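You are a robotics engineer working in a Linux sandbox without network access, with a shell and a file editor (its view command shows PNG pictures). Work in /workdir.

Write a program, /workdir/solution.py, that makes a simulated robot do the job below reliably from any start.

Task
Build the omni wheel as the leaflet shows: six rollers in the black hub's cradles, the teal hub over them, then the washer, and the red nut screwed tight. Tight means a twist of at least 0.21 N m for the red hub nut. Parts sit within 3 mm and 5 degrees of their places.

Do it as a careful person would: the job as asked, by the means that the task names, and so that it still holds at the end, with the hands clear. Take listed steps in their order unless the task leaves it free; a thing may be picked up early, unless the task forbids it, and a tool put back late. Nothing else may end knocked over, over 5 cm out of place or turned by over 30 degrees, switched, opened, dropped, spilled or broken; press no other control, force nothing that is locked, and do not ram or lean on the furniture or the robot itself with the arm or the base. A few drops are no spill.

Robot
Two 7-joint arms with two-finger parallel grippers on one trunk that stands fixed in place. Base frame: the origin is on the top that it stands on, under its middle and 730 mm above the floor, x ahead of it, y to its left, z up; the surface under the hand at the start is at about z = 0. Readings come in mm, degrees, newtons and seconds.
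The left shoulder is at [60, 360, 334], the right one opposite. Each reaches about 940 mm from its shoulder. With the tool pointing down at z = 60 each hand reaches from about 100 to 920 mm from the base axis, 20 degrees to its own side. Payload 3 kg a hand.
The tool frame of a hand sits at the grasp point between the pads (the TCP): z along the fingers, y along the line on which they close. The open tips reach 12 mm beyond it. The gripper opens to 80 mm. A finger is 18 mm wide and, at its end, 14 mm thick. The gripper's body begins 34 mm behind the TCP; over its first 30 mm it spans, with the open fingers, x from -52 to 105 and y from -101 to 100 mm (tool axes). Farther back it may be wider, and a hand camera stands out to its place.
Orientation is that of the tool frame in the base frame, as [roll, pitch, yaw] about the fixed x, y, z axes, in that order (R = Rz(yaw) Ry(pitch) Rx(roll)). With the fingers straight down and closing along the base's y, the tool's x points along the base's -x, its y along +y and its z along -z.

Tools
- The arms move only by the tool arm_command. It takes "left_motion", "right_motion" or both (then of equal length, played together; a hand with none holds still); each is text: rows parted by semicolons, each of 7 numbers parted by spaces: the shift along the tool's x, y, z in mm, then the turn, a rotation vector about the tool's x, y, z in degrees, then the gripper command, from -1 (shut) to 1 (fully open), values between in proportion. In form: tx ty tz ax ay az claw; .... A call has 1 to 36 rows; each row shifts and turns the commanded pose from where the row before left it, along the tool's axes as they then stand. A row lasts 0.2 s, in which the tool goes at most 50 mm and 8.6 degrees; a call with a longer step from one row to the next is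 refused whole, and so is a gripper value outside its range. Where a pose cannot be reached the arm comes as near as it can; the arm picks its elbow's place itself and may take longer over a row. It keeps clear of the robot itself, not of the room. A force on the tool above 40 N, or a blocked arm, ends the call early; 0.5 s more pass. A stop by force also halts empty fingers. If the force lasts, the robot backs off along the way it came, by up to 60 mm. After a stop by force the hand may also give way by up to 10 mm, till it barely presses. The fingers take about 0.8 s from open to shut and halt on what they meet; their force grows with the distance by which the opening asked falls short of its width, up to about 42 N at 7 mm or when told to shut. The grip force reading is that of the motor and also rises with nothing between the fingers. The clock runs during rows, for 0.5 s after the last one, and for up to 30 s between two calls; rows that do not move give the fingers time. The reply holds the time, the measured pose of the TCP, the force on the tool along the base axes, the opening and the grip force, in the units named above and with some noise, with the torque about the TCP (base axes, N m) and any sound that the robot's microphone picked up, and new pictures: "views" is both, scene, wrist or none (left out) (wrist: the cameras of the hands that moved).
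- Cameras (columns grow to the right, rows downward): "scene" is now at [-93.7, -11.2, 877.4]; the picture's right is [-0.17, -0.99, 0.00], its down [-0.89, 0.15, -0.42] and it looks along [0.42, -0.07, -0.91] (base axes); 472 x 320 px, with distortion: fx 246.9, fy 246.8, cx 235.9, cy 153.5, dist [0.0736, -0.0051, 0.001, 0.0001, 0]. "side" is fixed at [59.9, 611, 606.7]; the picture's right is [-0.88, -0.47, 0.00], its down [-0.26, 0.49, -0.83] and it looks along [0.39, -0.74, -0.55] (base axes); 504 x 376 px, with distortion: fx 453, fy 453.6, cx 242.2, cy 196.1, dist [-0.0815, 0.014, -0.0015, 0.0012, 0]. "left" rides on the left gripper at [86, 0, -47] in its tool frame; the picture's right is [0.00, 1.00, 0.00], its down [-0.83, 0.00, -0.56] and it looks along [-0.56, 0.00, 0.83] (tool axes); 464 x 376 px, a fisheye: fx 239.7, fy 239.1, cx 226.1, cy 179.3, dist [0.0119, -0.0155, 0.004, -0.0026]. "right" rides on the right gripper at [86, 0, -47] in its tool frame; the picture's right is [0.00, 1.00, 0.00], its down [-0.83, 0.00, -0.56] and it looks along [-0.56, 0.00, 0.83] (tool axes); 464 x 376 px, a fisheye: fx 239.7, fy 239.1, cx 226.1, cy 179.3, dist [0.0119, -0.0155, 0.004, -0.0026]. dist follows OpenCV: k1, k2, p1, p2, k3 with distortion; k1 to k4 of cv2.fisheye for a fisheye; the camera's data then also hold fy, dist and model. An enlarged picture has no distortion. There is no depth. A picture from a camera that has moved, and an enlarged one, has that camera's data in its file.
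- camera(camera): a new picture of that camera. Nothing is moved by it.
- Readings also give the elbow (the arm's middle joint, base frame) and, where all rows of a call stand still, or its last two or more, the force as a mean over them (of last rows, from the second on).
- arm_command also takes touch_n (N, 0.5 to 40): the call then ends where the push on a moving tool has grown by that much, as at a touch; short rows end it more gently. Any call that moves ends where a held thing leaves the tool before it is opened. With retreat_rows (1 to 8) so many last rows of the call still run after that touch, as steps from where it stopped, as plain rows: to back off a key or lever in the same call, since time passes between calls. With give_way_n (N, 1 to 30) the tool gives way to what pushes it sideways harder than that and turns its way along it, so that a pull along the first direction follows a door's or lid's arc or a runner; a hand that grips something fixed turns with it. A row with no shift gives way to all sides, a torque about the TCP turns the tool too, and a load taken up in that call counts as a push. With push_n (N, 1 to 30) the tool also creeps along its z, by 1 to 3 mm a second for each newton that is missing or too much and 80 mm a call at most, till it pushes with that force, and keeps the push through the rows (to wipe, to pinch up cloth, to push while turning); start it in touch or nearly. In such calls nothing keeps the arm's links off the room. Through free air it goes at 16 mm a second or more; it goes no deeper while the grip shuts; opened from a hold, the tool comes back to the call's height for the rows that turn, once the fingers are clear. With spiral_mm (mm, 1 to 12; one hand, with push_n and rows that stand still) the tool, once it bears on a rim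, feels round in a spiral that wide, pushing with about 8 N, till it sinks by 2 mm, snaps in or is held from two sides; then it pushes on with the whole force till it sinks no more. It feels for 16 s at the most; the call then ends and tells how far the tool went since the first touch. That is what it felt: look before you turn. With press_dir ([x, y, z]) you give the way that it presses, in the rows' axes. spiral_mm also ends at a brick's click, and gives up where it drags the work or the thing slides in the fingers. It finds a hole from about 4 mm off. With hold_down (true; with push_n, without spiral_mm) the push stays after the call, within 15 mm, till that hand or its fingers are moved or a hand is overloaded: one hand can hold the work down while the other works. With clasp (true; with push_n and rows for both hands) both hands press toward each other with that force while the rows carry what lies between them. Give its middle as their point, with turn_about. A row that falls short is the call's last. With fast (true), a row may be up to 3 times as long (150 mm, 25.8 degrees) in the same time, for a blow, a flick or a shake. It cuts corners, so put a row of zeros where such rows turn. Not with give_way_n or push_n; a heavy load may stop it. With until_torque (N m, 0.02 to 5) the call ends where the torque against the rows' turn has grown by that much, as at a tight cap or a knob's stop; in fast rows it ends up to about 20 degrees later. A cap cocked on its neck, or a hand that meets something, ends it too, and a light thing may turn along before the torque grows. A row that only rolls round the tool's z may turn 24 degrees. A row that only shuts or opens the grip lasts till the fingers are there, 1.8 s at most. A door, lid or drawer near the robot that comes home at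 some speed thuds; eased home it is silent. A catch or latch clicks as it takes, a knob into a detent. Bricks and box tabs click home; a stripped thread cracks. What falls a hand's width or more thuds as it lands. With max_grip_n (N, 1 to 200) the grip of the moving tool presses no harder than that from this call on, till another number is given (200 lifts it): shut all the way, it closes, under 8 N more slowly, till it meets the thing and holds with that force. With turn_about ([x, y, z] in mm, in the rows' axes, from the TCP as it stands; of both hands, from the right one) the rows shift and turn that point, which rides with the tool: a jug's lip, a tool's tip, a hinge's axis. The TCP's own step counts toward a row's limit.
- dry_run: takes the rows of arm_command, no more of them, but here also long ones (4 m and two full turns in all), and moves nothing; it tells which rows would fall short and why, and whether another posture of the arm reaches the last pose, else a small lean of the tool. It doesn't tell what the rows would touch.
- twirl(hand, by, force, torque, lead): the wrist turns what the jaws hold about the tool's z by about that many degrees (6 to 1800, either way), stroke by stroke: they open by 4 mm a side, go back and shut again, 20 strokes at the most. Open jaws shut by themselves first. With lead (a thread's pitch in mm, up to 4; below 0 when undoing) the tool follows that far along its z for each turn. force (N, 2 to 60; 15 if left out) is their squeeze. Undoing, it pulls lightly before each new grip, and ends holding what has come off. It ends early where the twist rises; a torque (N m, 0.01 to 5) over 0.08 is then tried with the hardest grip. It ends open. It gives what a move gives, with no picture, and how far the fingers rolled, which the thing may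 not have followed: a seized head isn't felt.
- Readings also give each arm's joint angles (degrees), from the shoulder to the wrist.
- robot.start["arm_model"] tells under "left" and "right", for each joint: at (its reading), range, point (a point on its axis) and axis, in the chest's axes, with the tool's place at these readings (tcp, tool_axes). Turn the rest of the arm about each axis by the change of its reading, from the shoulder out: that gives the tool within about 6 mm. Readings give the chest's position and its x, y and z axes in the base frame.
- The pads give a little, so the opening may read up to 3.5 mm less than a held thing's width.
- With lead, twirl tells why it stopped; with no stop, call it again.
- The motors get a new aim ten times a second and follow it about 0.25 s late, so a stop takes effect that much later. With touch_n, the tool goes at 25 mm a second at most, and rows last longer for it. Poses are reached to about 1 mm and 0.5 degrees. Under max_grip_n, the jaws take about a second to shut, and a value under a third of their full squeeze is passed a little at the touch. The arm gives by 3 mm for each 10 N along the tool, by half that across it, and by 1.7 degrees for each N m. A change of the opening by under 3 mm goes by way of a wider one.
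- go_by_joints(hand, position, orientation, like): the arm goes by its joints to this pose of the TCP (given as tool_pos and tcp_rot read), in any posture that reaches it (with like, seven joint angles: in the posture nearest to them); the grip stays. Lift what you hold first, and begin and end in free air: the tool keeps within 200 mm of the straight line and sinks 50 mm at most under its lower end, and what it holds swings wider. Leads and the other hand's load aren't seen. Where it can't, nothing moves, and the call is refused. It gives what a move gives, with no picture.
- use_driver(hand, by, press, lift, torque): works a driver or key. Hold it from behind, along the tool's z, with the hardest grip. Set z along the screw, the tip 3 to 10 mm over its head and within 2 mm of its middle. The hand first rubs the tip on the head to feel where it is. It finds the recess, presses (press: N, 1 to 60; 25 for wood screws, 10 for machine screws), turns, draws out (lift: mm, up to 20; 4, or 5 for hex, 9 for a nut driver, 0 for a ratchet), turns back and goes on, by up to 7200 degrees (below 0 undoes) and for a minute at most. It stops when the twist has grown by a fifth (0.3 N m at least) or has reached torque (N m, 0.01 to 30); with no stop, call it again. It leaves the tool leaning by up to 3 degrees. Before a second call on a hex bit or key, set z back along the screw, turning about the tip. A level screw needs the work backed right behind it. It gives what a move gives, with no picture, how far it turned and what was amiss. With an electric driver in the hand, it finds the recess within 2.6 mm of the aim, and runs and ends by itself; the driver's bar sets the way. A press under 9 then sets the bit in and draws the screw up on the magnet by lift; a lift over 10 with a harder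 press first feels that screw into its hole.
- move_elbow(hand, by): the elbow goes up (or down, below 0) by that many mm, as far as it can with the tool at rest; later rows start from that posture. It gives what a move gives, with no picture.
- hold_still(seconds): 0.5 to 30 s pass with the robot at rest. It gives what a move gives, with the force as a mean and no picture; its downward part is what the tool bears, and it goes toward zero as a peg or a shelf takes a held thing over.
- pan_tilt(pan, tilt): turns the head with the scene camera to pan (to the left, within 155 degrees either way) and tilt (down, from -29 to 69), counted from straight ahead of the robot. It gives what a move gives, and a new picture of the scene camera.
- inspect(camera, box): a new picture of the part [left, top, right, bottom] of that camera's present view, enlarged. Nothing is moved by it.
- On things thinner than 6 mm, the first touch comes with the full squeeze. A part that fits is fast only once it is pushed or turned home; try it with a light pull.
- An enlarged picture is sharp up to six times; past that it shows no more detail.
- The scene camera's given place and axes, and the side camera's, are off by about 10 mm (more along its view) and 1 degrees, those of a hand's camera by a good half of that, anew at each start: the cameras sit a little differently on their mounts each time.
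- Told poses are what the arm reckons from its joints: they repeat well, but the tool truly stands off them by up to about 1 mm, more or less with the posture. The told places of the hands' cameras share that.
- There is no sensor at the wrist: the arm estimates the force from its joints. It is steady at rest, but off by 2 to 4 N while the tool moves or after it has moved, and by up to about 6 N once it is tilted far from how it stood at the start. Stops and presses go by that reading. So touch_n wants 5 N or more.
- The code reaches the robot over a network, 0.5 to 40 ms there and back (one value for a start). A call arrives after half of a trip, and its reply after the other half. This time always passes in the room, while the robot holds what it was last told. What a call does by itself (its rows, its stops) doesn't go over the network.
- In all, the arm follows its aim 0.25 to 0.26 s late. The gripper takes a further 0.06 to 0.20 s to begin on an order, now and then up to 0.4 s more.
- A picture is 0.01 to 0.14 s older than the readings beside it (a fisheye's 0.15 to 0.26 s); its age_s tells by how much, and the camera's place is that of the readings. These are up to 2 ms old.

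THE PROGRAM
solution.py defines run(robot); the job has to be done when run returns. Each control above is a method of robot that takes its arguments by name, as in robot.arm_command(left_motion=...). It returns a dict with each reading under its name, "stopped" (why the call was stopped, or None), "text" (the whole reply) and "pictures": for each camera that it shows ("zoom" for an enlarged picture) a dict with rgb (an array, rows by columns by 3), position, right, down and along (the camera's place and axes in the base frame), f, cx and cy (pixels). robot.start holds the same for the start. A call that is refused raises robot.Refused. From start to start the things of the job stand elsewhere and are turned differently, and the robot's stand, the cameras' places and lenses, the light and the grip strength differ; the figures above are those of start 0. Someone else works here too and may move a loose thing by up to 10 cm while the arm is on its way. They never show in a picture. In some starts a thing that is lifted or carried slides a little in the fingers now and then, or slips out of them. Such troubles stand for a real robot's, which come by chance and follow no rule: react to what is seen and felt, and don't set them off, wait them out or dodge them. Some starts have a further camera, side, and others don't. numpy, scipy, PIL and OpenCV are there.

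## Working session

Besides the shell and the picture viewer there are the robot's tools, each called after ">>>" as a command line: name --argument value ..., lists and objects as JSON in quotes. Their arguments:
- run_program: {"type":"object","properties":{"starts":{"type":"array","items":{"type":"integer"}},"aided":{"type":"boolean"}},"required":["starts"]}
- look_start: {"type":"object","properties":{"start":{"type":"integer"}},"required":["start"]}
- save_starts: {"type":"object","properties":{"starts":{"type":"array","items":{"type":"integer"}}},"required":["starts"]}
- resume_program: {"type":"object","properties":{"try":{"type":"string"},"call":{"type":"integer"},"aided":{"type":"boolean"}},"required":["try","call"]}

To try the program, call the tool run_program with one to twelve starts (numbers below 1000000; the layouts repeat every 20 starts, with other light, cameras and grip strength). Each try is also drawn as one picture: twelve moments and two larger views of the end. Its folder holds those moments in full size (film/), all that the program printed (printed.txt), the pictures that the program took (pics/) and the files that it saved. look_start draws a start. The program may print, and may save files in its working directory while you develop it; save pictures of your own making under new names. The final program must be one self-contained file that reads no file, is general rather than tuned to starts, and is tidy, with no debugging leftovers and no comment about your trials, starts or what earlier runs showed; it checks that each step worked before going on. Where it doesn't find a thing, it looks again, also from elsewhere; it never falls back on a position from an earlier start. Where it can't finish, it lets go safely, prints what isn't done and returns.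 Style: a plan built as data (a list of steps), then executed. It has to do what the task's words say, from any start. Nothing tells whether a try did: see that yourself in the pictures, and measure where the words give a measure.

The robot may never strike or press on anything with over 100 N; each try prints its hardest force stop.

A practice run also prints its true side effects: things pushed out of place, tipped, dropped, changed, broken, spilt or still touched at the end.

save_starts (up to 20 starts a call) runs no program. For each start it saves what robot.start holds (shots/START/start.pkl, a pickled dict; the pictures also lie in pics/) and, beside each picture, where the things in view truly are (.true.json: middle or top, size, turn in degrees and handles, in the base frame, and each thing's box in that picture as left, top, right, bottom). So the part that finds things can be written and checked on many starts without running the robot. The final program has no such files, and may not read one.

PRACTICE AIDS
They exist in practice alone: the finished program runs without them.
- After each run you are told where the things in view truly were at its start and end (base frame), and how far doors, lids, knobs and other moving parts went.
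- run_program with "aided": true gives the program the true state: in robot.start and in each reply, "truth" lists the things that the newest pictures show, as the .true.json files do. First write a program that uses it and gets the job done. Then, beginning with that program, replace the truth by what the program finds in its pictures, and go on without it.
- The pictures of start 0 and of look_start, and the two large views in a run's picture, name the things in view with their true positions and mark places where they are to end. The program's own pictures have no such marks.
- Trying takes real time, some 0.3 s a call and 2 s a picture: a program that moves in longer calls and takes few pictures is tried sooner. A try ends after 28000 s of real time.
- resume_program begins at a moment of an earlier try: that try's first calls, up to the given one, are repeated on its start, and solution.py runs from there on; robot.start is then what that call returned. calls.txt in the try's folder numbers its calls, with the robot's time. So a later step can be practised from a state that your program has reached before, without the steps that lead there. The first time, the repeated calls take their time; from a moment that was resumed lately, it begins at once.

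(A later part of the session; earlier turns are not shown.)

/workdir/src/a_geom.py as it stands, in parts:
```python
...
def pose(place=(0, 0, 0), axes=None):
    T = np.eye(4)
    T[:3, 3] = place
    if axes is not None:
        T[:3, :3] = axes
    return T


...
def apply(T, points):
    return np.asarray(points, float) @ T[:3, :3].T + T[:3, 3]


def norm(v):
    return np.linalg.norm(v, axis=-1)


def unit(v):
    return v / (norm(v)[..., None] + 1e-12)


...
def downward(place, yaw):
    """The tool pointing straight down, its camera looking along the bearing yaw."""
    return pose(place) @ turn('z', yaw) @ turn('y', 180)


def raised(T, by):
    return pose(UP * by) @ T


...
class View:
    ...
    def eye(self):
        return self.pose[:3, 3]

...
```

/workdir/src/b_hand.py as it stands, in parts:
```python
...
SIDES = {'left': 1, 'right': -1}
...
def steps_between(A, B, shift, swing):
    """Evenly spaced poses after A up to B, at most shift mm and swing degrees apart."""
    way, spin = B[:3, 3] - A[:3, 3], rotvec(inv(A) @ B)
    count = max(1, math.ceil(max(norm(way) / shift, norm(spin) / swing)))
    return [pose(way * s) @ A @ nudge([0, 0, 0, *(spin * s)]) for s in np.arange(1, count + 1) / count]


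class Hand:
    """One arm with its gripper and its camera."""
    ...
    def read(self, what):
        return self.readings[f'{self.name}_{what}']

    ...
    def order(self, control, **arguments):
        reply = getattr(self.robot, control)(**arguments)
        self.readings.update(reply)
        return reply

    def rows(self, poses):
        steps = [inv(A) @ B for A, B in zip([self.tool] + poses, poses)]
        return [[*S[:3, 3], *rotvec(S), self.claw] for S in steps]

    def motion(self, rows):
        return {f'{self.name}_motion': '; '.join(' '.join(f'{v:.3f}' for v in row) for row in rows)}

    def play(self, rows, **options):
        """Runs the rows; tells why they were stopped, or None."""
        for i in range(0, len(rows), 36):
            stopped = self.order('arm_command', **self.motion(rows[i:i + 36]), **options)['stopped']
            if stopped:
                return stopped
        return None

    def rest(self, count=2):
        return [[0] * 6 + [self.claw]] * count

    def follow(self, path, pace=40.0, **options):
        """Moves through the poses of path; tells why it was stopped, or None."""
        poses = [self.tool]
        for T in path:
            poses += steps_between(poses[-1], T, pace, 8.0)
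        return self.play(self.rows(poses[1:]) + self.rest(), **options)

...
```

>>> run_program --starts '[13,2,7,17]' --aided true

```text
start 13: the program ran to its end; ended at 100 s after 68 calls; force stops 1, the hardest at 63 N; side effects: pressed on leaflet shelving with the arm or base; picture: runs/007_start13/film.png
truly, at the start (base frame, mm): orange roller middle [168.0, -155.0, 18.0], turned 0.0 degrees; orange roller middle [360.0, -167.0, 10.0], turned 96.0 degrees; orange roller middle [132.0, 126.0, 18.0], turned -114.0 degrees; orange roller middle [197.0, 182.0, 18.0], turned -51.0 degrees; orange roller middle [296.0, 184.0, 18.0], turned -164.0 degrees; orange roller middle [142.0, 32.0, 18.0], turned 99.0 degrees; teal upper hub middle [107.0, -58.0, 14.0], turned 1.0 degrees; steel hub washer middle [268.0, -315.0, 19.0], turned -90.0 degrees; red hub nut middle [104.0, -174.0, 7.0], turned -126.0 degrees; leaflet middle [465.0, -85.0, 133.0], turned -90.0 degrees; orange club t-shirt middle [486.0, -500.0, 39.0], its own corners (two of the hem, then the upper outer ends) [[567.0, -504.0, 6.0], [491.0, -523.0, 5.0], [470.0, -401.0, 5.0], [547.0, -573.0, 7.0]], the middle of its top edge [394.0, -447.0, 6.0], 17% lying open; gray shirt tote middle [495.0, -490.0, 43.0], turned 90.0 degrees; black lower hub middle [228.0, -70.0, 31.0], turned -90.0 degrees
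truly, at the end (base frame, mm): orange roller middle [168.0, -155.0, 18.0], turned 0.0 degrees; orange roller middle [360.0, -167.0, 10.0], turned 96.0 degrees; orange roller middle [132.0, 126.0, 18.0], turned -114.0 degrees; orange roller middle [197.0, 182.0, 18.0], turned -51.0 degrees; orange roller middle [296.0, 184.0, 18.0], turned -164.0 degrees; orange roller middle [142.0, 32.0, 18.0], turned 99.0 degrees; teal upper hub middle [107.0, -58.0, 14.0], turned 1.0 degrees; steel hub washer middle [268.0, -315.0, 19.0], turned -90.0 degrees; red hub nut middle [104.0, -174.0, 7.0], turned -126.0 degrees; black lower hub middle [228.0, -70.0, 31.0], turned -90.0 degrees; omni wheel kit board middle [220.0, -70.0, 12.0], turned -90.0 degrees; leaflet middle [465.0, -85.0, 133.0], turned -90.0 degrees
9, 60.4, -27.7]
left None [41.0, 10.6, 27.5, 143.7, -11.0, 27.3, -162.2]
left None [57.3, 12.1, 19.8, 142.8, -9.7, 26.1, -74.6]
left None [57.1, 1.8, 12.7, 143.8, -0.5, 34.4, 0.7]
left None [61.4, 14.2, 7.8, 143.6, -4.7, 22.4, 3.1]
left None [71.7, 9.1, -1.7, 144.2, 1.2, 26.6, 79.2]
left None [71.8, 4.7, -1.8, 143.9, -0.4, 31.5, 80.6]
left None [71.0, 28.6, 1.9, 107.0, -0.9, 44.2, 53.3]
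left None [71.4, 28.6, 1.6, 106.7, -1.6, 44.8, 53.9]
left None [43.8, 37.5, 38.3, 102.5, -29.2, 50.5, -14.4]
left None [43.5, 37.3, 38.5, 102.8, -29.2, 50.2, -14.7]
left None [47.9, 47.6, 35.2, 83.9, -30.1, 58.0, 70.3]
left None [47.9, 47.4, 35.3, 83.9, -30.1, 58.1, 70.3]
left None [33.2, 69.6, 70.0, 78.7, -65.1, 76.1, 40.2]
left None [-25.7, 45.9, 101.3, 136.5, -50.8, 66.1, 106.7]
left None [-16.4, 81.5, 104.8, 133.6, -73.3, 94.5, -121.0]
left None [-33.1, 41.3, 113.2, 131.6, -39.8, 72.3, 100.9]
   [35] arm_command stopped: stopped in row 8 (left hand): the arm was blocked (forearm on something outside); the commanded pose is now the measured one
   [36] arm_command stopped: stopped in row 11 (left hand): the force on the tool passed its limit at 63 N (the readings are from after the stop) (hand on the other arm); the commanded pose is now the measured one
right stopped in row 11 (left hand): the force on the tool passed its limit at 63 N (the readings are from after the stop) (hand on the other arm); the commanded pose is now the measured one [16.3, -46.9, 27.0, 152.5, 25.6, 70.7, 29.5]
right None [29.1, -36.5, 25.2, 148.9, 14.7, 66.7, -12.0]
right None [120.2, -54.1, -57.8, 151.2, -46.5, 72.6, -22.5]
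right None [120.2, -54.1, -57.8, 151.3, -46.4, 72.6, -22.4]
right None [120.2, -54.1, -57.8, 151.3, -46.4, 72.6, -22.4]
right None [120.2, -54.1, -57.8, 151.3, -46.4, 72.6, -22.4]
right None [120.2, -54.1, -57.8, 151.3, -46.4, 72.6, -22.4]
right None [115.7, -19.4, -65.2, 160.5, -33.7, 32.6, 100.4]
right None [135.6, -11.9, -77.7, 153.6, -22.8, 31.0, 82.3]
right None [135.0, -11.3, -76.8, 153.6, -22.2, 30.9, 57.8]
right None [135.0, -11.3, -76.8, 153.6, -22.2, 30.9, 57.8]
right None [143.4, -28.0, -88.1, 151.3, -47.3, 39.8, -14.9]
right None [143.4, -28.0, -88.1, 151.3, -47.3, 39.8, -14.9]
right None [122.4, -6.4, -62.7, 154.2, -12.0, 29.2, 12.9]
right None [122.5, -6.4, -62.7, 154.2, -12.0, 29.2, 12.8]
right None [122.5, -6.4, -62.7, 154.2, -12.0, 29.2, 12.8]
right None [122.5, -6.4, -62.7, 154.2, -12.0, 29.2, 12.8]
right None [122.5, -6.4, -62.7, 154.2, -12.0, 29.2, 12.8]

start 2: the program ran to its end; ended at 0 s after 1 calls; force stops 0; side effects: none; picture: runs/007_start2/film.png
truly, at the start (base frame, mm): orange roller middle [361.0, 278.0, 18.0], turned -54.0 degrees; orange roller middle [254.0, 435.0, 10.0], turned -27.0 degrees; orange roller middle [416.0, 345.0, 18.0], turned 135.0 degrees; orange roller middle [249.0, -30.0, 18.0], turned 126.0 degrees; orange roller middle [426.0, 88.0, 15.0], turned -174.0 degrees; orange roller middle [452.0, 243.0, 10.0], turned -50.0 degrees; teal upper hub middle [191.0, 115.0, 13.0], turned 66.0 degrees; steel hub washer middle [368.0, -115.0, 19.0], turned -90.0 degrees; red hub nut middle [419.0, -104.0, 15.0], turned 130.0 degrees; leaflet middle [601.0, 126.0, 133.0], turned -90.0 degrees; black lower hub middle [328.0, 130.0, 31.0], turned -90.0 degrees; orange club t-shirt middle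 [586.0, -300.0, 39.0], its own corners (two of the hem, then the upper outer ends) [[667.0, -304.0, 6.0], [591.0, -322.0, 5.0], [570.0, -201.0, 5.0], [647.0, -373.0, 7.0]], the middle of its top edge [494.0, -247.0, 6.0], 17% lying open; gray shirt tote middle [595.0, -290.0, 43.0], turned 90.0 degrees; omni wheel kit board middle [320.0, 130.0, 12.0], turned -90.0 degrees
truly, at the end (base frame, mm): orange roller middle [361.0, 278.0, 18.0], turned -54.0 degrees; orange roller middle [254.0, 435.0, 10.0], turned -27.0 degrees; orange roller middle [416.0, 345.0, 18.0], turned 135.0 degrees; orange roller middle [249.0, -30.0, 18.0], turned 126.0 degrees; orange roller middle [426.0, 88.0, 15.0], turned -174.0 degrees; orange roller middle [452.0, 243.0, 10.0], turned -50.0 degrees; teal upper hub middle [191.0, 115.0, 13.0], turned 66.0 degrees; steel hub washer middle [368.0, -115.0, 19.0], turned -90.0 degrees; red hub nut middle [419.0, -104.0, 15.0], turned 130.0 degrees; leaflet middle [601.0, 126.0, 133.0], turned -90.0 degrees; black lower hub middle [328.0, 130.0, 31.0], turned -90.0 degrees; orange club t-shirt middle [586.0, -300.0, 39.0], its own corners (two of the hem, then the upper outer ends) [[667.0, -304.0, 6.0], [591.0, -322.0, 5.0], [570.0, -201.0, 5.0], [647.0, -373.0, 7.0]], the middle of its top edge [494.0, -247.0, 6.0], 17% lying open; gray shirt tote middle [595.0, -290.0, 43.0], turned 90.0 degrees; omni wheel kit board middle [320.0, 130.0, 12.0], turned -90.0 degrees
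   REFUSED arm_command 1.002 is not a number from -1 to 1
Traceback (most recent call last):
  File "solution.py", line 375, in run
    _run(t)
    ~~~~^^^
  File "solution.py", line 317, in run
    for h in hands: park(h)
                    ~~~~^^^
  File "solution.py", line 316, in park
    h.follow([raised(h.tool, 400-h.tool[2,3]), P])
    ~~~~~~~~^^^^^^^^^^^^^^^^^^^^^^^^^^^^^^^^^^^^^^
  File "solution.py", line 295, in follow
    return self.play(self.rows(poses[1:]) + self.rest(), **options)
           ~~~~~~~~~^^^^^^^^^^^^^^^^^^^^^^^^^^^^^^^^^^^^^^^^^^^^^^^
  File "solution.py", line 282, in play
    stopped = self.order('arm_command', **self.motion(rows[i:i + 36]), **options)['stopped']
              ~~~~~~~~~~^^^^^^^^^^^^^^^^^^^^^^^^^^^^^^^^^^^^^^^^^^^^^^^^^^^^^^^^^
  File "solution.py", line 268, in order
    reply = getattr(self.robot, control)(**arguments)
  File "solution.py", line 361, in call
    o = f(**kw)
Refused: 1.002 is not a number from -1 to 1

start 7: the program ran to its end; ended at 128 s after 67 calls; force stops 0; side effects: none; picture: runs/007_start7/film.png
truly, at the start (base frame, mm): orange roller middle [222.0, 227.0, 18.0], turned 62.0 degrees; orange roller middle [268.0, 176.0, 18.0], turned -18.0 degrees; orange roller middle [247.0, 104.0, 18.0], turned -72.0 degrees; orange roller middle [483.0, 66.0, 10.0], turned -85.0 degrees; orange roller middle [457.0, 307.0, 10.0], turned -91.0 degrees; orange roller middle [374.0, 339.0, 10.0], turned -115.0 degrees; teal upper hub middle [251.0, -105.0, 16.0], turned 160.0 degrees; steel hub washer middle [368.0, -215.0, 19.0], turned -90.0 degrees; red hub nut middle [416.0, -182.0, 15.0], turned -47.0 degrees; leaflet middle [587.0, 19.0, 133.0], turned -97.0 degrees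; orange club t-shirt middle [586.0, -400.0, 39.0], its own corners (two of the hem, then the upper outer ends) [[667.0, -404.0, 6.0], [591.0, -422.0, 5.0], [570.0, -301.0, 5.0], [647.0, -473.0, 7.0]], the middle of its top edge [494.0, -347.0, 6.0], 17% lying open; black lower hub middle [328.0, 30.0, 31.0], turned -90.0 degrees; gray shirt tote middle [595.0, -390.0, 43.0], turned 90.0 degrees; omni wheel kit board middle [320.0, 30.0, 12.0], turned -90.0 degrees
truly, at the end (base frame, mm): orange roller middle [222.0, 227.0, 18.0], turned 62.0 degrees; orange roller middle [268.0, 176.0, 18.0], turned -18.0 degrees; orange roller middle [247.0, 104.0, 18.0], turned -72.0 degrees; orange roller middle [483.0, 66.0, 10.0], turned -85.0 degrees; orange roller middle [457.0, 307.0, 10.0], turned -91.0 degrees; orange roller middle [374.0, 339.0, 10.0], turned -115.0 degrees; teal upper hub middle [251.0, -105.0, 16.0], turned 160.0 degrees; steel hub washer middle [368.0, -215.0, 19.0], turned -90.0 degrees; red hub nut middle [416.0, -182.0, 15.0], turned -47.0 degrees
board [322.  42.   0.] 0.0
left None [11.6, -27.9, 35.2, 142.1, 17.7, 62.5, 35.2]
left None [28.2, -23.9, 20.0, 142.3, 9.2, 60.6, -47.8]
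left None [40.0, 3.4, 9.4, 152.9, -1.2, 24.1, -169.3]
left None [49.1, 5.4, 9.6, 152.3, -2.5, 22.1, -78.8]
left None [43.4, -5.4, 6.4, 152.9, 1.1, 32.2, -0.8]
left None [42.9, 8.5, 6.2, 152.7, -2.9, 19.1, 2.1]
left None [49.2, 3.0, 0.5, 153.3, -0.4, 23.6, 80.5]
left None [49.0, -2.2, 0.7, 153.2, -0.2, 28.9, 80.4]
left None [53.8, 19.7, 4.8, 121.8, -2.5, 38.6, 40.1]
left None [53.8, 19.4, 4.9, 121.8, -2.4, 38.9, 40.1]
left None [43.5, 20.7, 20.9, 122.2, -11.7, 39.1, -37.5]
left None [43.4, 20.3, 21.1, 122.2, -11.4, 39.5, -37.6]
left None [58.6, 29.6, 4.0, 105.5, -2.4, 45.0, 43.7]
left None [58.9, 29.3, 3.8, 105.7, -2.9, 44.8, 44.1]
left None [48.1, 31.6, 21.2, 104.9, -15.2, 46.6, -33.2]
left None [40.3, -16.1, 9.6, 149.5, 3.8, 46.3, 47.1]
left None [68.0, -16.6, -18.4, 149.0, -7.1, 47.3, -164.3]
left None [35.3, -23.4, 13.5, 142.6, 6.2, 60.2, 44.5]
right None [23.4, -12.3, 31.1, 130.8, 7.4, 60.0, 50.3]
right None [32.3, -11.5, 22.8, 131.0, 5.2, 59.5, -37.9]
right None [33.1, 12.1, 21.9, 140.5, -10.0, 28.8, -162.8]
right None [52.0, 13.8, 11.5, 139.5, -5.7, 27.1, -77.6]
right None [53.8, 4.4, 2.4, 140.4, -0.4, 35.1, 0.4]
right None [56.3, 16.0, -0.2, 140.2, 0.1, 23.9, -0.3]
right None [68.0, 11.6, -11.3, 140.6, 5.4, 28.1, 76.0]
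right None [68.4, 7.4, -12.0, 140.7, 2.7, 31.8, 78.2]
right None [66.1, 29.0, -4.2, 106.6, 2.9, 44.9, 40.3]
right None [66.0, 28.5, -4.1, 107.0, 3.1, 44.5, 40.1]
right None [56.3, 29.2, 11.7, 106.9, -8.5, 44.7, -37.5]
right None [56.3, 29.0, 11.8, 106.9, -8.4, 45.0, -37.5]
right None [67.7, 40.5, -3.3, 86.8, 3.2, 52.6, 43.4]
right None [68.0, 40.4, -3.6, 86.5, 2.7, 53.3, 43.8]
right None [59.8, 41.7, 12.4, 85.7, -10.3, 53.9, -34.7]
right None [56.5, -4.3, -0.5, 137.0, -0.1, 47.4, 56.0]
right None [60.2, -4.4, -4.1, 137.1, -0.1, 47.0, -170.0]
right None [47.0, -10.5, 8.8, 131.0, 1.9, 59.4, 54.6]

start 17: the program ran to its end; ended at 127 s after 67 calls; force stops 0; side effects: none; picture: runs/007_start17/film.png
truly, at the start (base frame, mm): orange roller middle [288.0, 173.0, 18.0], turned 103.0 degrees; orange roller middle [229.0, 228.0, 18.0], turned -5.0 degrees; orange roller middle [241.0, 122.0, 18.0], turned 86.0 degrees; orange roller middle [455.0, 259.0, 10.0], turned 17.0 degrees; orange roller middle [260.0, 389.0, 10.0], turned -4.0 degrees; orange roller middle [429.0, 384.0, 10.0], turned 19.0 degrees; teal upper hub middle [269.0, -76.0, 16.0], turned -175.0 degrees; steel hub washer middle [368.0, -165.0, 19.0], turned -90.0 degrees; red hub nut middle [446.0, 80.0, 7.0], turned 143.0 degrees; leaflet middle [601.0, 61.0, 133.0], turned -88.0 degrees; black lower hub middle [328.0, 80.0, 31.0], turned -90.0 degrees; omni wheel kit board middle [320.0, 80.0, 12.0], turned -90.0 degrees; orange club t-shirt middle [586.0, -350.0, 39.0], its own corners (two of the hem, then the upper outer ends) [[667.0, -354.0, 6.0], [591.0, -372.0, 5.0], [570.0, -251.0, 5.0], [647.0, -423.0, 7.0]], the middle of its top edge [494.0, -297.0,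 6.0], 17% lying open; gray shirt tote middle [595.0, -340.0, 43.0], turned 90.0 degrees
truly, at the end (base frame, mm): orange roller middle [288.0, 173.0, 18.0], turned 103.0 degrees; orange roller middle [229.0, 228.0, 18.0], turned -5.0 degrees; orange roller middle [241.0, 122.0, 18.0], turned 86.0 degrees; orange roller middle [455.0, 259.0, 10.0], turned 17.0 degrees; orange roller middle [260.0, 389.0, 10.0], turned -4.0 degrees; orange roller middle [429.0, 384.0, 10.0], turned 19.0 degrees; teal upper hub middle [269.0, -76.0, 16.0], turned -175.0 degrees; steel hub washer middle [368.0, -165.0, 19.0], turned -90.0 degrees; red hub nut middle [446.0, 80.0, 7.0], turned 143.0 degrees
board [346.          91.99995422   0.        ] 0.0
left None [-9.8, -39.3, 46.8, 144.0, 29.8, 68.1, 17.7]
left None [8.2, -30.6, 31.5, 145.0, 17.5, 62.9, -62.4]
left None [22.9, 0.5, 19.3, 156.7, -0.7, 22.8, -169.5]
left None [30.1, 3.5, 21.5, 155.5, -3.3, 21.7, -78.0]
left None [23.2, -9.0, 20.1, 156.4, 5.8, 32.0, -4.2]
left None [21.7, 6.6, 19.1, 156.5, -7.3, 17.1, 5.4]
left None [26.9, 0.6, 15.3, 156.6, -0.8, 22.9, 80.4]
left None [27.4, -5.0, 15.5, 156.6, 3.3, 28.1, 77.4]
left None [31.9, 17.3, 21.6, 127.2, -10.6, 37.4, 41.2]
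left None [31.6, 17.0, 21.8, 127.6, -10.0, 37.0, 40.7]
left None [22.2, 18.5, 37.0, 129.1, -18.6, 37.4, -37.3]
left None [22.1, 18.3, 37.2, 129.1, -18.4, 37.6, -37.4]
left None [40.1, 26.3, 18.8, 113.0, -12.3, 42.4, 46.3]
left None [39.8, 26.3, 19.2, 112.7, -11.7, 42.9, 45.8]
left None [29.0, 30.0, 36.5, 113.1, -25.4, 45.0, -29.6]
left None [14.4, -21.7, 28.6, 152.1, 13.6, 48.0, 31.8]
left None [47.2, -19.2, -4.9, 152.4, -2.4, 46.8, -168.0]
left None [11.3, -29.8, 28.7, 144.9, 15.7, 62.6, 29.4]
right None [30.2, -1.5, 26.6, 120.5, 0.7, 60.8, 56.4]
right None [31.1, -1.4, 25.7, 120.4, 0.6, 60.7, -33.5]
right None [26.8, 21.3, 29.2, 128.9, -18.5, 34.0, -157.2]
right None [46.1, 21.2, 17.5, 128.3, -11.8, 31.9, -74.5]
right None [53.8, 12.0, 3.1, 129.7, -0.9, 38.1, 0.6]
right None [53.8, 22.2, 3.0, 129.4, -2.2, 28.5, 1.9]
right None [69.6, 18.7, -12.2, 129.5, 7.4, 32.4, 74.7]
right None [70.1, 15.0, -13.0, 129.4, 5.3, 36.4, 76.2]
right None [64.3, 37.5, -2.4, 91.7, 1.9, 50.7, 41.2]
right None [64.3, 37.4, -2.4, 91.7, 1.9, 50.8, 41.3]
right None [55.5, 38.4, 13.8, 91.7, -11.2, 51.3, -36.9]
right None [55.5, 38.2, 13.8, 91.6, -11.0, 51.4, -36.4]
right None [66.0, 52.6, -1.6, 65.0, 1.7, 62.6, 44.2]
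right None [66.1, 51.8, -1.7, 66.3, 1.5, 61.5, 44.3]
right None [62.1, 54.2, 11.7, 63.2, -11.0, 63.8, -35.7]
right None [59.9, 4.2, -3.2, 126.3, 0.5, 49.5, 56.1]
right None [47.1, 4.4, 9.8, 126.1, -0.7, 49.6, -169.6]
right None [45.9, -1.2, 10.9, 120.3, 0.1, 60.9, 56.8]
```

```bash
cd /workdir; cat > dev/lg.py <<'E'
import pickle,cv2,numpy as np
def load(run):
    log=pickle.load(open(f'/workdir/runs/{run}/log.pkl','rb'))
    for n,kw,o in log:
        for p in o.get('pictures',{}).values():
            if isinstance(p.get('rgb'),bytes): p['rgb']=cv2.imdecode(np.frombuffer(p['rgb'],np.uint8),1)
    return log
def pics(log,note=''):
    return [(i,kw.get('note',''),list(o['pictures'].values())[0]) for i,(n,kw,o) in enumerate(log) if i and o.get('pictures') and kw.get('note','').startswith(note)]
def sheet(ims,cols,out,scale=1.0,labels=None):
    ims=[cv2.resize(np.ascontiguousarray(i[:,:,::-1]) if i.ndim==3 else cv2.cvtColor(i,cv2.COLOR_GRAY2BGR),None,fx=scale,fy=scale,interpolation=cv2.INTER_CUBIC) for i in ims]
    H=max(i.shape[0] for i in ims);W=max(i.shape[1] for i in ims)
    c=np.zeros((H*((len(ims)+cols-1)//cols),W*cols,3),np.uint8)
    for k,i in enumerate(ims):
        if labels: cv2.putText(i,str(labels[k]),(3,14),0,0.5,(0,255,255),1)
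        c[k//cols*H:k//cols*H+i.shape[0],k%cols*W:k%cols*W+i.shape[1]]=i
    cv2.imwrite(out,c)
E
python3 - <<'E'
import sys; sys.path.insert(0,'dev')
from lg import *
log=load('007_start13')
for i,(n,kw,o) in enumerate(log[:40]):
    if n=='arm_command': print(i,o['clock'],o['left_tool_pos'],o['left_tcp_rot'],o['left_joint angles'],o['left_elbow'],[l for l in o['text'].split('\n') if not l.startswith(('left_', 'right_', 'chest', 'head', 'left j', 'right j','clock'))])
P=pics(log)[:3]+pics(log,'pole')[:1]
l7=load('007_start7'); P+=pics(l7,'survey')+pics(l7,'pole')+pics(l7,'leaf')
sheet([p['rgb'] for _,_,p in P],4,'pics/m1.png',1.0,[f'{i} {n}' for i,n,_ in P])
E
```

```text
1 3.5 [400.2, 400.1, 480.0] [-180.0, 0.0, 180.0] [8.2, -39.8, -10.5, 132.8, -6.7, 86.5, 0.6] [-76.0, 395.1, 629.0] []
2 5.9 [400.3, 399.8, 480.1] [-180.0, 0.0, 180.0] [9.4, -39.9, -11.3, 132.8, -7.2, 86.6, 1.2] [-75.9, 399.0, 627.9] []
4 10.9 [219.4, -77.4, 330.4] [-180.0, 0.0, 180.0] [22.4, -19.7, 44.7, 133.8, 15.7, 61.5, 57.7] [-10.1, 325.9, 651.0] []
6 14.2 [220.0, -78.6, 330.1] [-179.8, 0.0, 90.1] [36.1, -16.0, 32.0, 133.8, 9.9, 60.4, -27.7] [18.0, 336.1, 656.9] []
8 19.4 [220.8, -78.7, 120.0] [-179.8, 0.0, -60.1] [41.0, 10.6, 27.5, 143.7, -11.0, 27.3, -162.2] [132.9, 246.0, 631.1] []
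10 22.6 [155.0, -102.0, 110.3] [-180.0, -0.2, 20.0] [57.3, 12.1, 19.8, 142.8, -9.7, 26.1, -74.6] [113.0, 225.0, 627.0] []
12 26.0 [219.6, -77.7, 170.7] [-179.9, 0.1, 110.4] [57.1, 1.8, 12.7, 143.8, -0.5, 34.4, 0.7] [94.0, 274.2, 647.0] []
14 27.6 [219.6, -78.1, 88.9] [-179.9, -0.1, 109.8] [61.4, 14.2, 7.8, 143.6, -4.7, 22.4, 3.1] [125.0, 216.9, 619.8] []
16 30.8 [219.9, -78.3, 120.3] [-179.8, -0.2, -169.8] [71.7, 9.1, -1.7, 144.2, 1.2, 26.6, 79.2] [104.0, 236.1, 633.0] []
18 31.9 [219.9, -78.1, 150.1] [179.8, 0.4, -169.8] [71.8, 4.7, -1.8, 143.9, -0.4, 31.5, 80.6] [95.8, 257.9, 642.1] []
19 33.9 [248.7, -251.5, 148.4] [-179.6, -0.1, 159.9] [71.0, 28.6, 1.9, 107.0, -0.9, 44.2, 53.3] [130.1, 147.1, 571.9] []
21 35.0 [249.1, -251.7, 150.6] [179.8, 0.2, 160.0] [71.4, 28.6, 1.6, 106.7, -1.6, 44.8, 53.9] [129.1, 147.1, 571.9] []
22 38.4 [198.7, -276.3, 147.9] [-179.8, -0.2, 70.1] [43.8, 37.5, 38.3, 102.5, -29.2, 50.5, -14.4] [201.1, 154.1, 544.9] []
24 39.6 [198.7, -276.3, 149.6] [-179.9, 0.2, 69.8] [43.5, 37.3, 38.5, 102.8, -29.2, 50.2, -14.7] [200.9, 156.0, 545.9] []
25 42.9 [249.6, -331.3, 148.7] [-179.9, 0.1, 159.9] [47.9, 47.6, 35.2, 83.9, -30.1, 58.0, 70.3] [211.1, 120.9, 497.9] []
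27 44.1 [249.7, -331.0, 150.0] [-179.9, 0.1, 159.9] [47.9, 47.4, 35.3, 83.9, -30.1, 58.1, 70.3] [211.0, 121.9, 497.9] []
28 46.8 [223.2, -343.3, 148.9] [180.0, -0.4, 115.2] [33.2, 69.6, 70.0, 78.7, -65.1, 76.1, 40.2] [274.0, 126.9, 418.2] ['left hand out of reach, approached as far as the arm can: row 7 (row 7: the arm would meet the other arm; short by 5.0 mm and 8.0 degrees)']
30 50.0 [220.0, -77.7, 249.3] [179.9, 0.3, 180.0] [-25.7, 45.9, 101.3, 136.5, -50.8, 66.1, 106.7] [290.1, 381.0, 565.0] []
32 57.4 [220.4, -77.9, 249.6] [179.7, 0.1, -60.0] [-16.4, 81.5, 104.8, 133.6, -73.3, 94.5, -121.0] [379.0, 371.0, 401.9] []
34 64.8 [219.9, -78.0, 329.8] [-179.9, 0.2, -179.9] [-33.1, 41.3, 113.2, 131.6, -39.8, 72.3, 100.9] [256.0, 397.0, 593.0] []
35 68.0 [279.8, 83.8, 428.9] [-179.6, 0.4, 179.6] [-62.4, 60.4, 136.5, 136.8, -37.3, 93.6, 89.0] [224.0, 551.2, 542.0] ['the left forearm leant on something, up to 209 N', 'hardest press of base, trunk or arm so far: 209 N', 'stops so far: 1', 'stopped in row 8 (left hand): the arm was blocked (forearm on something outside); the commanded pose is now the measured one']
36 70.6 [278.9, 93.9, 425.8] [-178.9, 0.5, 178.8] [-63.7, 62.7, 137.1, 138.6, -37.8, 93.9, 88.2] [222.1, 562.2, 532.9] ['right hand out of reach, approached as far as the arm can: row 11 (row 11: the arm would meet the other arm; short by 39.0 mm and 0.0 degrees)', 'hardest press of base, trunk or arm so far: 209 N', 'stops so far: 2, the hardest at 63 N', 'stopped in row 11 (left hand): the force on the tool passed its limit at 63 N (the readings are from after the stop) (hand on the other arm); the commanded pose is now the measured one']
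38 72.7 [278.7, 94.0, 425.5] [-179.3, 0.4, 179.0] [-63.7, 62.4, 137.1, 138.5, -37.7, 94.1, 88.4] [222.0, 561.0, 533.9] ['right hand out of reach, approached as far as the arm can: row 8 (row 8: the arm would meet the other arm; short by 4.0 mm and 5.0 degrees)', 'hardest press of base, trunk or arm so far: 209 N', 'stops so far: 2, the hardest at 63 N']
```

View /workdir/pics/m1.png

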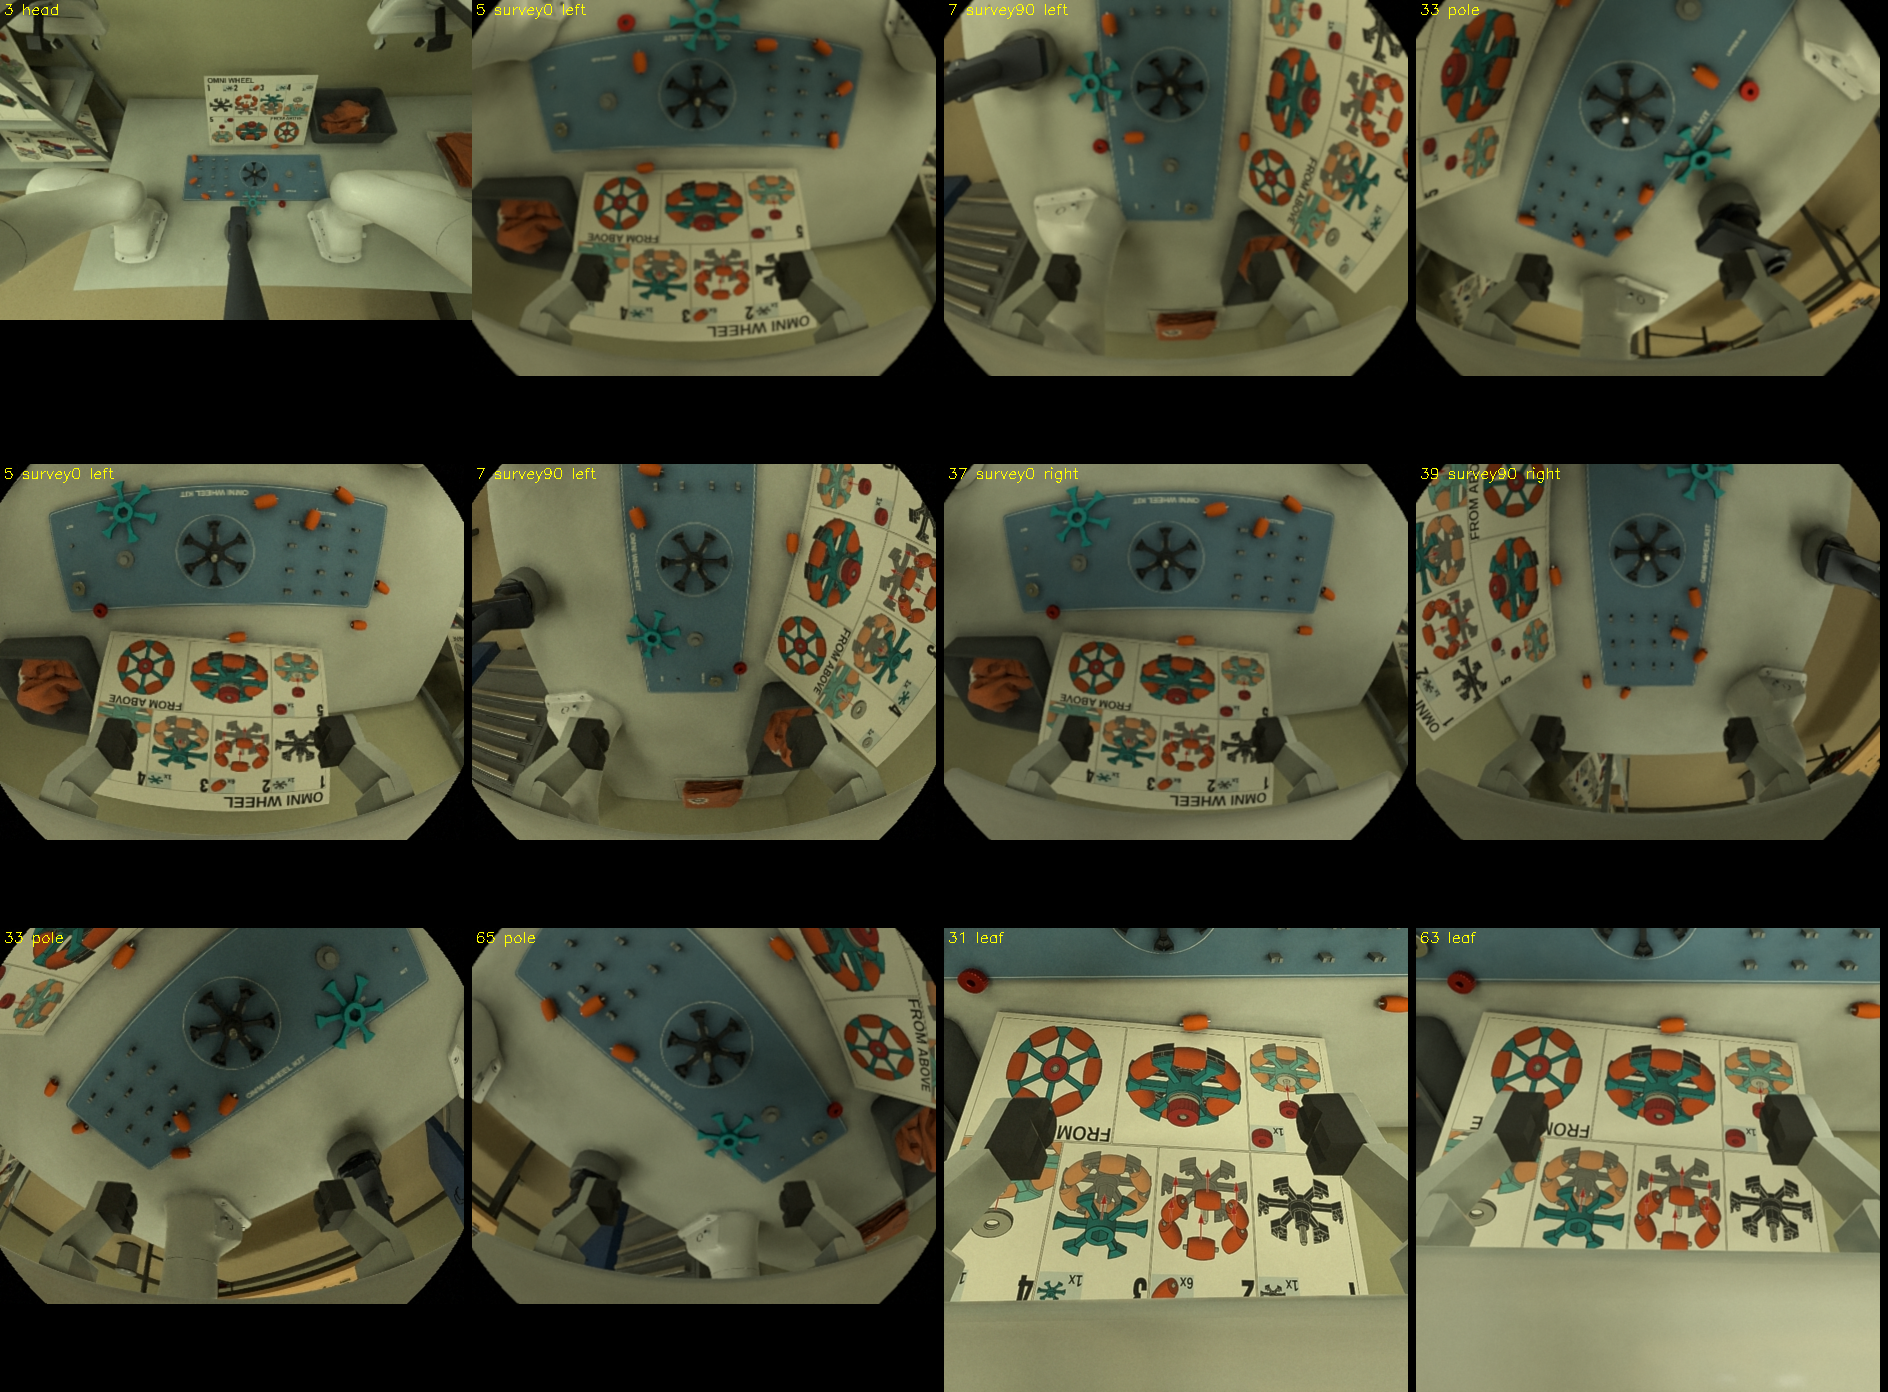

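```bash
cd /workdir; cat > src/b_arm.py <<'E'


# ---------------------------------------------------------------- arm kinematics

class Kinematics:
    """Forward and inverse kinematics of one arm, for many postures at once (degrees, mm)."""

    def __init__(self, start, name):
        model = start['arm_model'][name]
        chest = pose(start['chest position'], np.transpose(start['chest axes']))
        self.at = np.array(model['at'])
        self.low, self.high = np.transpose(model['range'])
        self.points = apply(chest, model['point'])
        self.axes = unit(np.array(model['axis']) @ chest[:3, :3].T)
        self.tool = chest @ pose(model['tcp'], Rotation.from_matrix(np.transpose(model['tool_axes'])).as_matrix())

    def links(self, q):
        """For each posture, how each of the seven links has moved from its place at the start."""
        spins = np.radians(q - self.at)[..., None] * self.axes
        R = Rotation.from_rotvec(spins.reshape(-1, 3)).as_matrix().reshape(-1, 7, 3, 3)
        T = np.tile(np.eye(4), (len(R), 7, 1, 1))
        T[..., :3, :3] = R
        T[..., :3, 3] = self.points - np.einsum('njab,jb->nja', R, self.points)
        for j in range(1, 7):
            T[:, j] = T[:, j - 1] @ T[:, j]
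        return T

    def forward(self, q):
        return self.links(q)[:, 6] @ self.tool

    def inverse(self, goals, seeds, rounds=40):
        """Postures near the seeds that reach the goals, and which of them do."""
        q = np.array(seeds, float)
        for _ in range(rounds):
            T = self.links(q)
            tool = T[:, 6] @ self.tool
            axes = np.einsum('njab,jb->nja', T[..., :3, :3], self.axes)
            points = np.einsum('njab,jb->nja', T[..., :3, :3], self.points) + T[..., :3, 3]
            spin = Rotation.from_matrix(goals[:, :3, :3] @ tool[:, :3, :3].transpose(0, 2, 1)).as_rotvec()
            miss = np.c_[(goals[:, :3, 3] - tool[:, :3, 3]) / 300, spin]
            if norm(miss).max() < 5e-4:
                break
            J = np.concatenate([np.cross(axes, tool[:, None, :3, 3] - points) / 300, axes], -1)
            ease = np.clip(np.minimum(q - self.low, self.high - q) / 15, 0.02, 1)
            Jw = J * ease[..., None]
            step = np.einsum('nja,na->nj', Jw, np.linalg.solve(
                J.transpose(0, 2, 1) @ Jw + 1e-4 * np.eye(6), miss[..., None])[..., 0])
            step *= np.minimum(1, 0.35 / (np.abs(step).max(1, keepdims=True) + 1e-9))
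            q = np.clip(q + np.degrees(step), self.low + 2, self.high - 2)
        return q, norm(miss) < 3e-3
E
cat > dev/exp2.py <<'E'

def run(robot):
    rd = dict(robot.start)
    L, R = hands = [Hand(robot, n, rd) for n in SIDES]
    for h in hands: h.claw = 1; h.k = Kinematics(robot.start, h.name)
    def J(h): return np.array(h.read('joint angles'))
    def show(n,h): print(n, h.name, rd['clock'], h.read('tool_pos'), h.read('tcp_rot'), h.read('joint angles'), h.read('elbow'), 'fk err', (h.k.forward(J(h)[None])[0]-h.tool)[:3,3].round(1))
    def gbj(h, T, seed):
        q, ok = h.k.inverse(T[None], [seed], 80)
        print('  like', q[0].round(1), ok)
        try:
            h.order('go_by_joints', hand=h.name, position=T[:3,3].tolist(), orientation=Rotation.from_matrix(T[:3,:3]).as_euler('xyz', degrees=True).tolist(), like=q[0].tolist())
        except robot.Refused as e: pass
        show('gbj', h)
    def dry(h, path, pace=5):
        poses=[h.tool]
        for T,p in path: poses += steps_between(poses[-1], T, p, 20)
        t=robot.dry_run(**h.motion(h.rows(poses[1:])))['text']
        import re
        m=re.search(r'row (\d+)',t)
        print('   dry:', t[:260], '| first short pose', poses[int(m.group(1))][:3,3].round(0) if m else None)
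    for h in hands: h.follow([raised(h.tool, 400-h.tool[2,3])])
    gbj(L, downward([400,360,480],0), [0,-35,0,130,0,85,0])
    gbj(R, downward([380,-20,330],40), [45,-10,0,130,0,60,0])
    R.play([[0,0,0,0,0,-20,1]]*6+R.rest()); show('roll',R)
    R.play([[0,0,0,0,0,8,1]]*15+R.rest()); show('roll8',R)
    R.order('move_elbow',hand='right',by=-60); show('elbow-60',R)
    R.order('move_elbow',hand='right',by=200); show('elbow+200',R)
    gbj(R, downward([380,-20,130],40), [20,10,30,140,-10,30,0])
    gbj(R, downward([380,-20,130],40), [45,10,0,140,0,30,0])
    gbj(R, downward([380,-20,130],40), [70,10,-30,140,10,30,0])
    gbj(R, downward([300,150,110],120), [65,20,0,120,0,40,-60])
    # toward the left base, narrow side first / wide side first
    for yaw,b in ((120,-60),(30,-60),(120,-30),(150,-20)):
        u=np.array([math.cos(math.radians(b)),math.sin(math.radians(b)),0]); c=np.array([60,360,22.])
        print(yaw,b); dry(R, [(downward(c+u*250,yaw),100),(downward(c+u*100,yaw),5)])
    # toward the pole
    for yaw,b in ((180,0),(90,0),(150,-30),(200,30)):
        u=np.array([math.cos(math.radians(b)),math.sin(math.radians(b)),0]); c=np.array([0,0,22.])
        print('pole',yaw,b); dry(R, [(downward(c+u*230,yaw),100),(downward(c+u*80,yaw),5)])
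    gbj(R, downward([400,-360,480],0), [0,-35,0,130,0,85,0])
    # flipped wrist near own base
    gbj(L, downward([400,300,150],0), [10,0,0,160,0,20,0])
    for s in ([0,10,20,160,150,20,-100],[0,10,-20,160,-150,20,100]):
        gbj(L, downward([270,340,120],180), s)
        dry(L, [(downward([270,340,22],180),100),(downward([160,340,22],180),5)])
        gbj(L, downward([400,300,150],0), [10,0,0,160,0,20,0])
E
cat src/a_geom.py src/b_arm.py src/b_hand.py dev/exp2.py dev/harness.py > solution.py
```

```text
(no output)
```

>>> run_program --starts '[17]' --aided true

```text
start 17: the program ran to its end; ended at 46 s after 28 calls; force stops 0; side effects: none; picture: runs/008_start17/film.png
truly, at the start (base frame, mm): orange roller middle [288.0, 173.0, 18.0], turned 103.0 degrees; orange roller middle [229.0, 228.0, 18.0], turned -5.0 degrees; orange roller middle [241.0, 122.0, 18.0], turned 86.0 degrees; orange roller middle [455.0, 259.0, 10.0], turned 17.0 degrees; orange roller middle [260.0, 389.0, 10.0], turned -4.0 degrees; orange roller middle [429.0, 384.0, 10.0], turned 19.0 degrees; teal upper hub middle [269.0, -76.0, 16.0], turned -175.0 degrees; steel hub washer middle [368.0, -165.0, 19.0], turned -90.0 degrees; red hub nut middle [446.0, 80.0, 7.0], turned 143.0 degrees; leaflet middle [601.0, 61.0, 133.0], turned -88.0 degrees; black lower hub middle [328.0, 80.0, 31.0], turned -90.0 degrees; omni wheel kit board middle [320.0, 80.0, 12.0], turned -90.0 degrees; orange club t-shirt middle [586.0, -350.0, 39.0], its own corners (two of the hem, then the upper outer ends) [[667.0, -354.0, 6.0], [591.0, -372.0, 5.0], [570.0, -251.0, 5.0], [647.0, -423.0, 7.0]], the middle of its top edge [494.0, -297.0, 6.0], 17% lying open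; gray shirt tote middle [595.0, -340.0, 43.0], turned 90.0 degrees
truly, at the end (base frame, mm): orange roller middle [288.0, 173.0, 18.0], turned 103.0 degrees; orange roller middle [229.0, 228.0, 18.0], turned -5.0 degrees; orange roller middle [241.0, 122.0, 18.0], turned 86.0 degrees; orange roller middle [455.0, 259.0, 10.0], turned 17.0 degrees; orange roller middle [260.0, 389.0, 10.0], turned -4.0 degrees; orange roller middle [429.0, 384.0, 10.0], turned 19.0 degrees; teal upper hub middle [269.0, -76.0, 16.0], turned -175.0 degrees; steel hub washer middle [368.0, -165.0, 19.0], turned -90.0 degrees; red hub nut middle [446.0, 80.0, 7.0], turned 143.0 degrees; black lower hub middle [328.0, 80.0, 31.0], turned -90.0 degrees; omni wheel kit board middle [320.0, 80.0, 12.0], turned -90.0 degrees; leaflet middle [601.0, 61.0, 133.0], turned -88.0 degrees
r posture reaches the last pose from here) | first short pose [130.   0.  22.]
pole 150 -30
   dry: right hand would fall short: row 33 (row 33: the arm would meet the robot's body; short by 7.0 mm and 0.0 degrees; no clear posture reaches the last pose from here; it does with the tool turned by [-4.0, 15.0, 0.0] degrees about the base axes) | first short pose [ 69. -40.  22.]
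pole 200 30
   dry: right hand would fall short: row 34 (row 34: the arm would meet the robot's body; short by 6.0 mm and 0.0 degrees; no clear posture reaches the last pose from here; it does with the tool turned by [-14.0, 6.0, 0.0] degrees about the base axes) | first short pose [69. 40. 22.]
  like [ -0.  -39.4  -0.  133.3   0.   86.1   0. ] [ True]
gbj right 26.1 [400.0, -360.7, 480.7] [179.7, 0.3, 179.9] [0.1, -39.5, -0.2, 133.3, 0.2, 85.9, -0.1] [-78.3, -359.8, 630.0] fk err [0.5 0.9 0.1]
  like [ 10.  -13.2   0.  166.    0.   27.2  10. ] [ True]
gbj left 28.2 [399.7, 300.0, 150.0] [-180.0, 0.1, -179.9] [9.1, -13.3, 1.1, 166.1, 0.5, 27.2, 9.8] [67.1, 357.1, 660.9] fk err [-0.6  0.  -0.1]
  like [ 89.6  -7.1 -77.6 159.6 162.  -23.   28.7] [ True]
gbj left 32.6 [270.0, 340.0, 119.6] [179.9, 0.0, -0.1] [92.0, -9.9, -77.8, 160.4, 155.4, -23.6, 37.0] [141.8, 394.0, 648.0] fk err [-0.2 -0.2  0.2]
   dry: left hand would fall short: row 1, 2, 3, 4, 5, 6, 7, 8, 9, 10, 11, 12, 13, 14, 15, 16, 17, 18, 19, 20, 21, 22, 23 (row 1: joint 1 at its end (1 is at the shoulder); short by 25.0 mm and 0.0 degrees; no clear posture reaches the last pose from here) | first short pose [270. 340.  22.]
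  like [ 10.  -13.2   0.  166.    0.   27.2  10. ] [ True]
gbj left 37.0 [400.1, 300.2, 149.8] [-179.9, -0.1, 180.0] [11.1, -13.2, -1.3, 165.9, -0.4, 27.3, 10.2] [67.9, 360.0, 661.1] fk err [0.2 0.2 0.5]
  like [ -78.7   -7.1   77.6  159.6 -162.   -23.   -17.8] [ True]
gbj left 41.5 [269.9, 339.5, 119.8] [-179.9, 0.0, -0.1] [-79.6, -8.8, 77.5, 160.1, -158.3, -23.3, -22.5] [133.8, 316.1, 648.9] fk err [-0.6  0.3  0.1]
   dry: left hand would fall short: row 1, 2, 3, 4, 5, 6, 7, 8, 9, 10, 11, 12, 13, 14, 15, 16, 17, 18, 19, 20, 21, 22, 23 (row 1: joint 1 at its end (1 is at the shoulder); short by 21.0 mm and 0.0 degrees; no clear posture reaches the last pose from here) | first short pose [270. 340.  22.]
  like [ 10.  -13.2   0.  166.    0.   27.2  10. ] [ True]
gbj left 46.0 [399.6, 299.9, 150.1] [-180.0, 0.1, 179.7] [7.4, -13.3, 3.0, 166.1, 1.6, 27.1, 8.7] [66.9, 355.1, 660.9] fk err [-0.1  0.3 -0.2]
```

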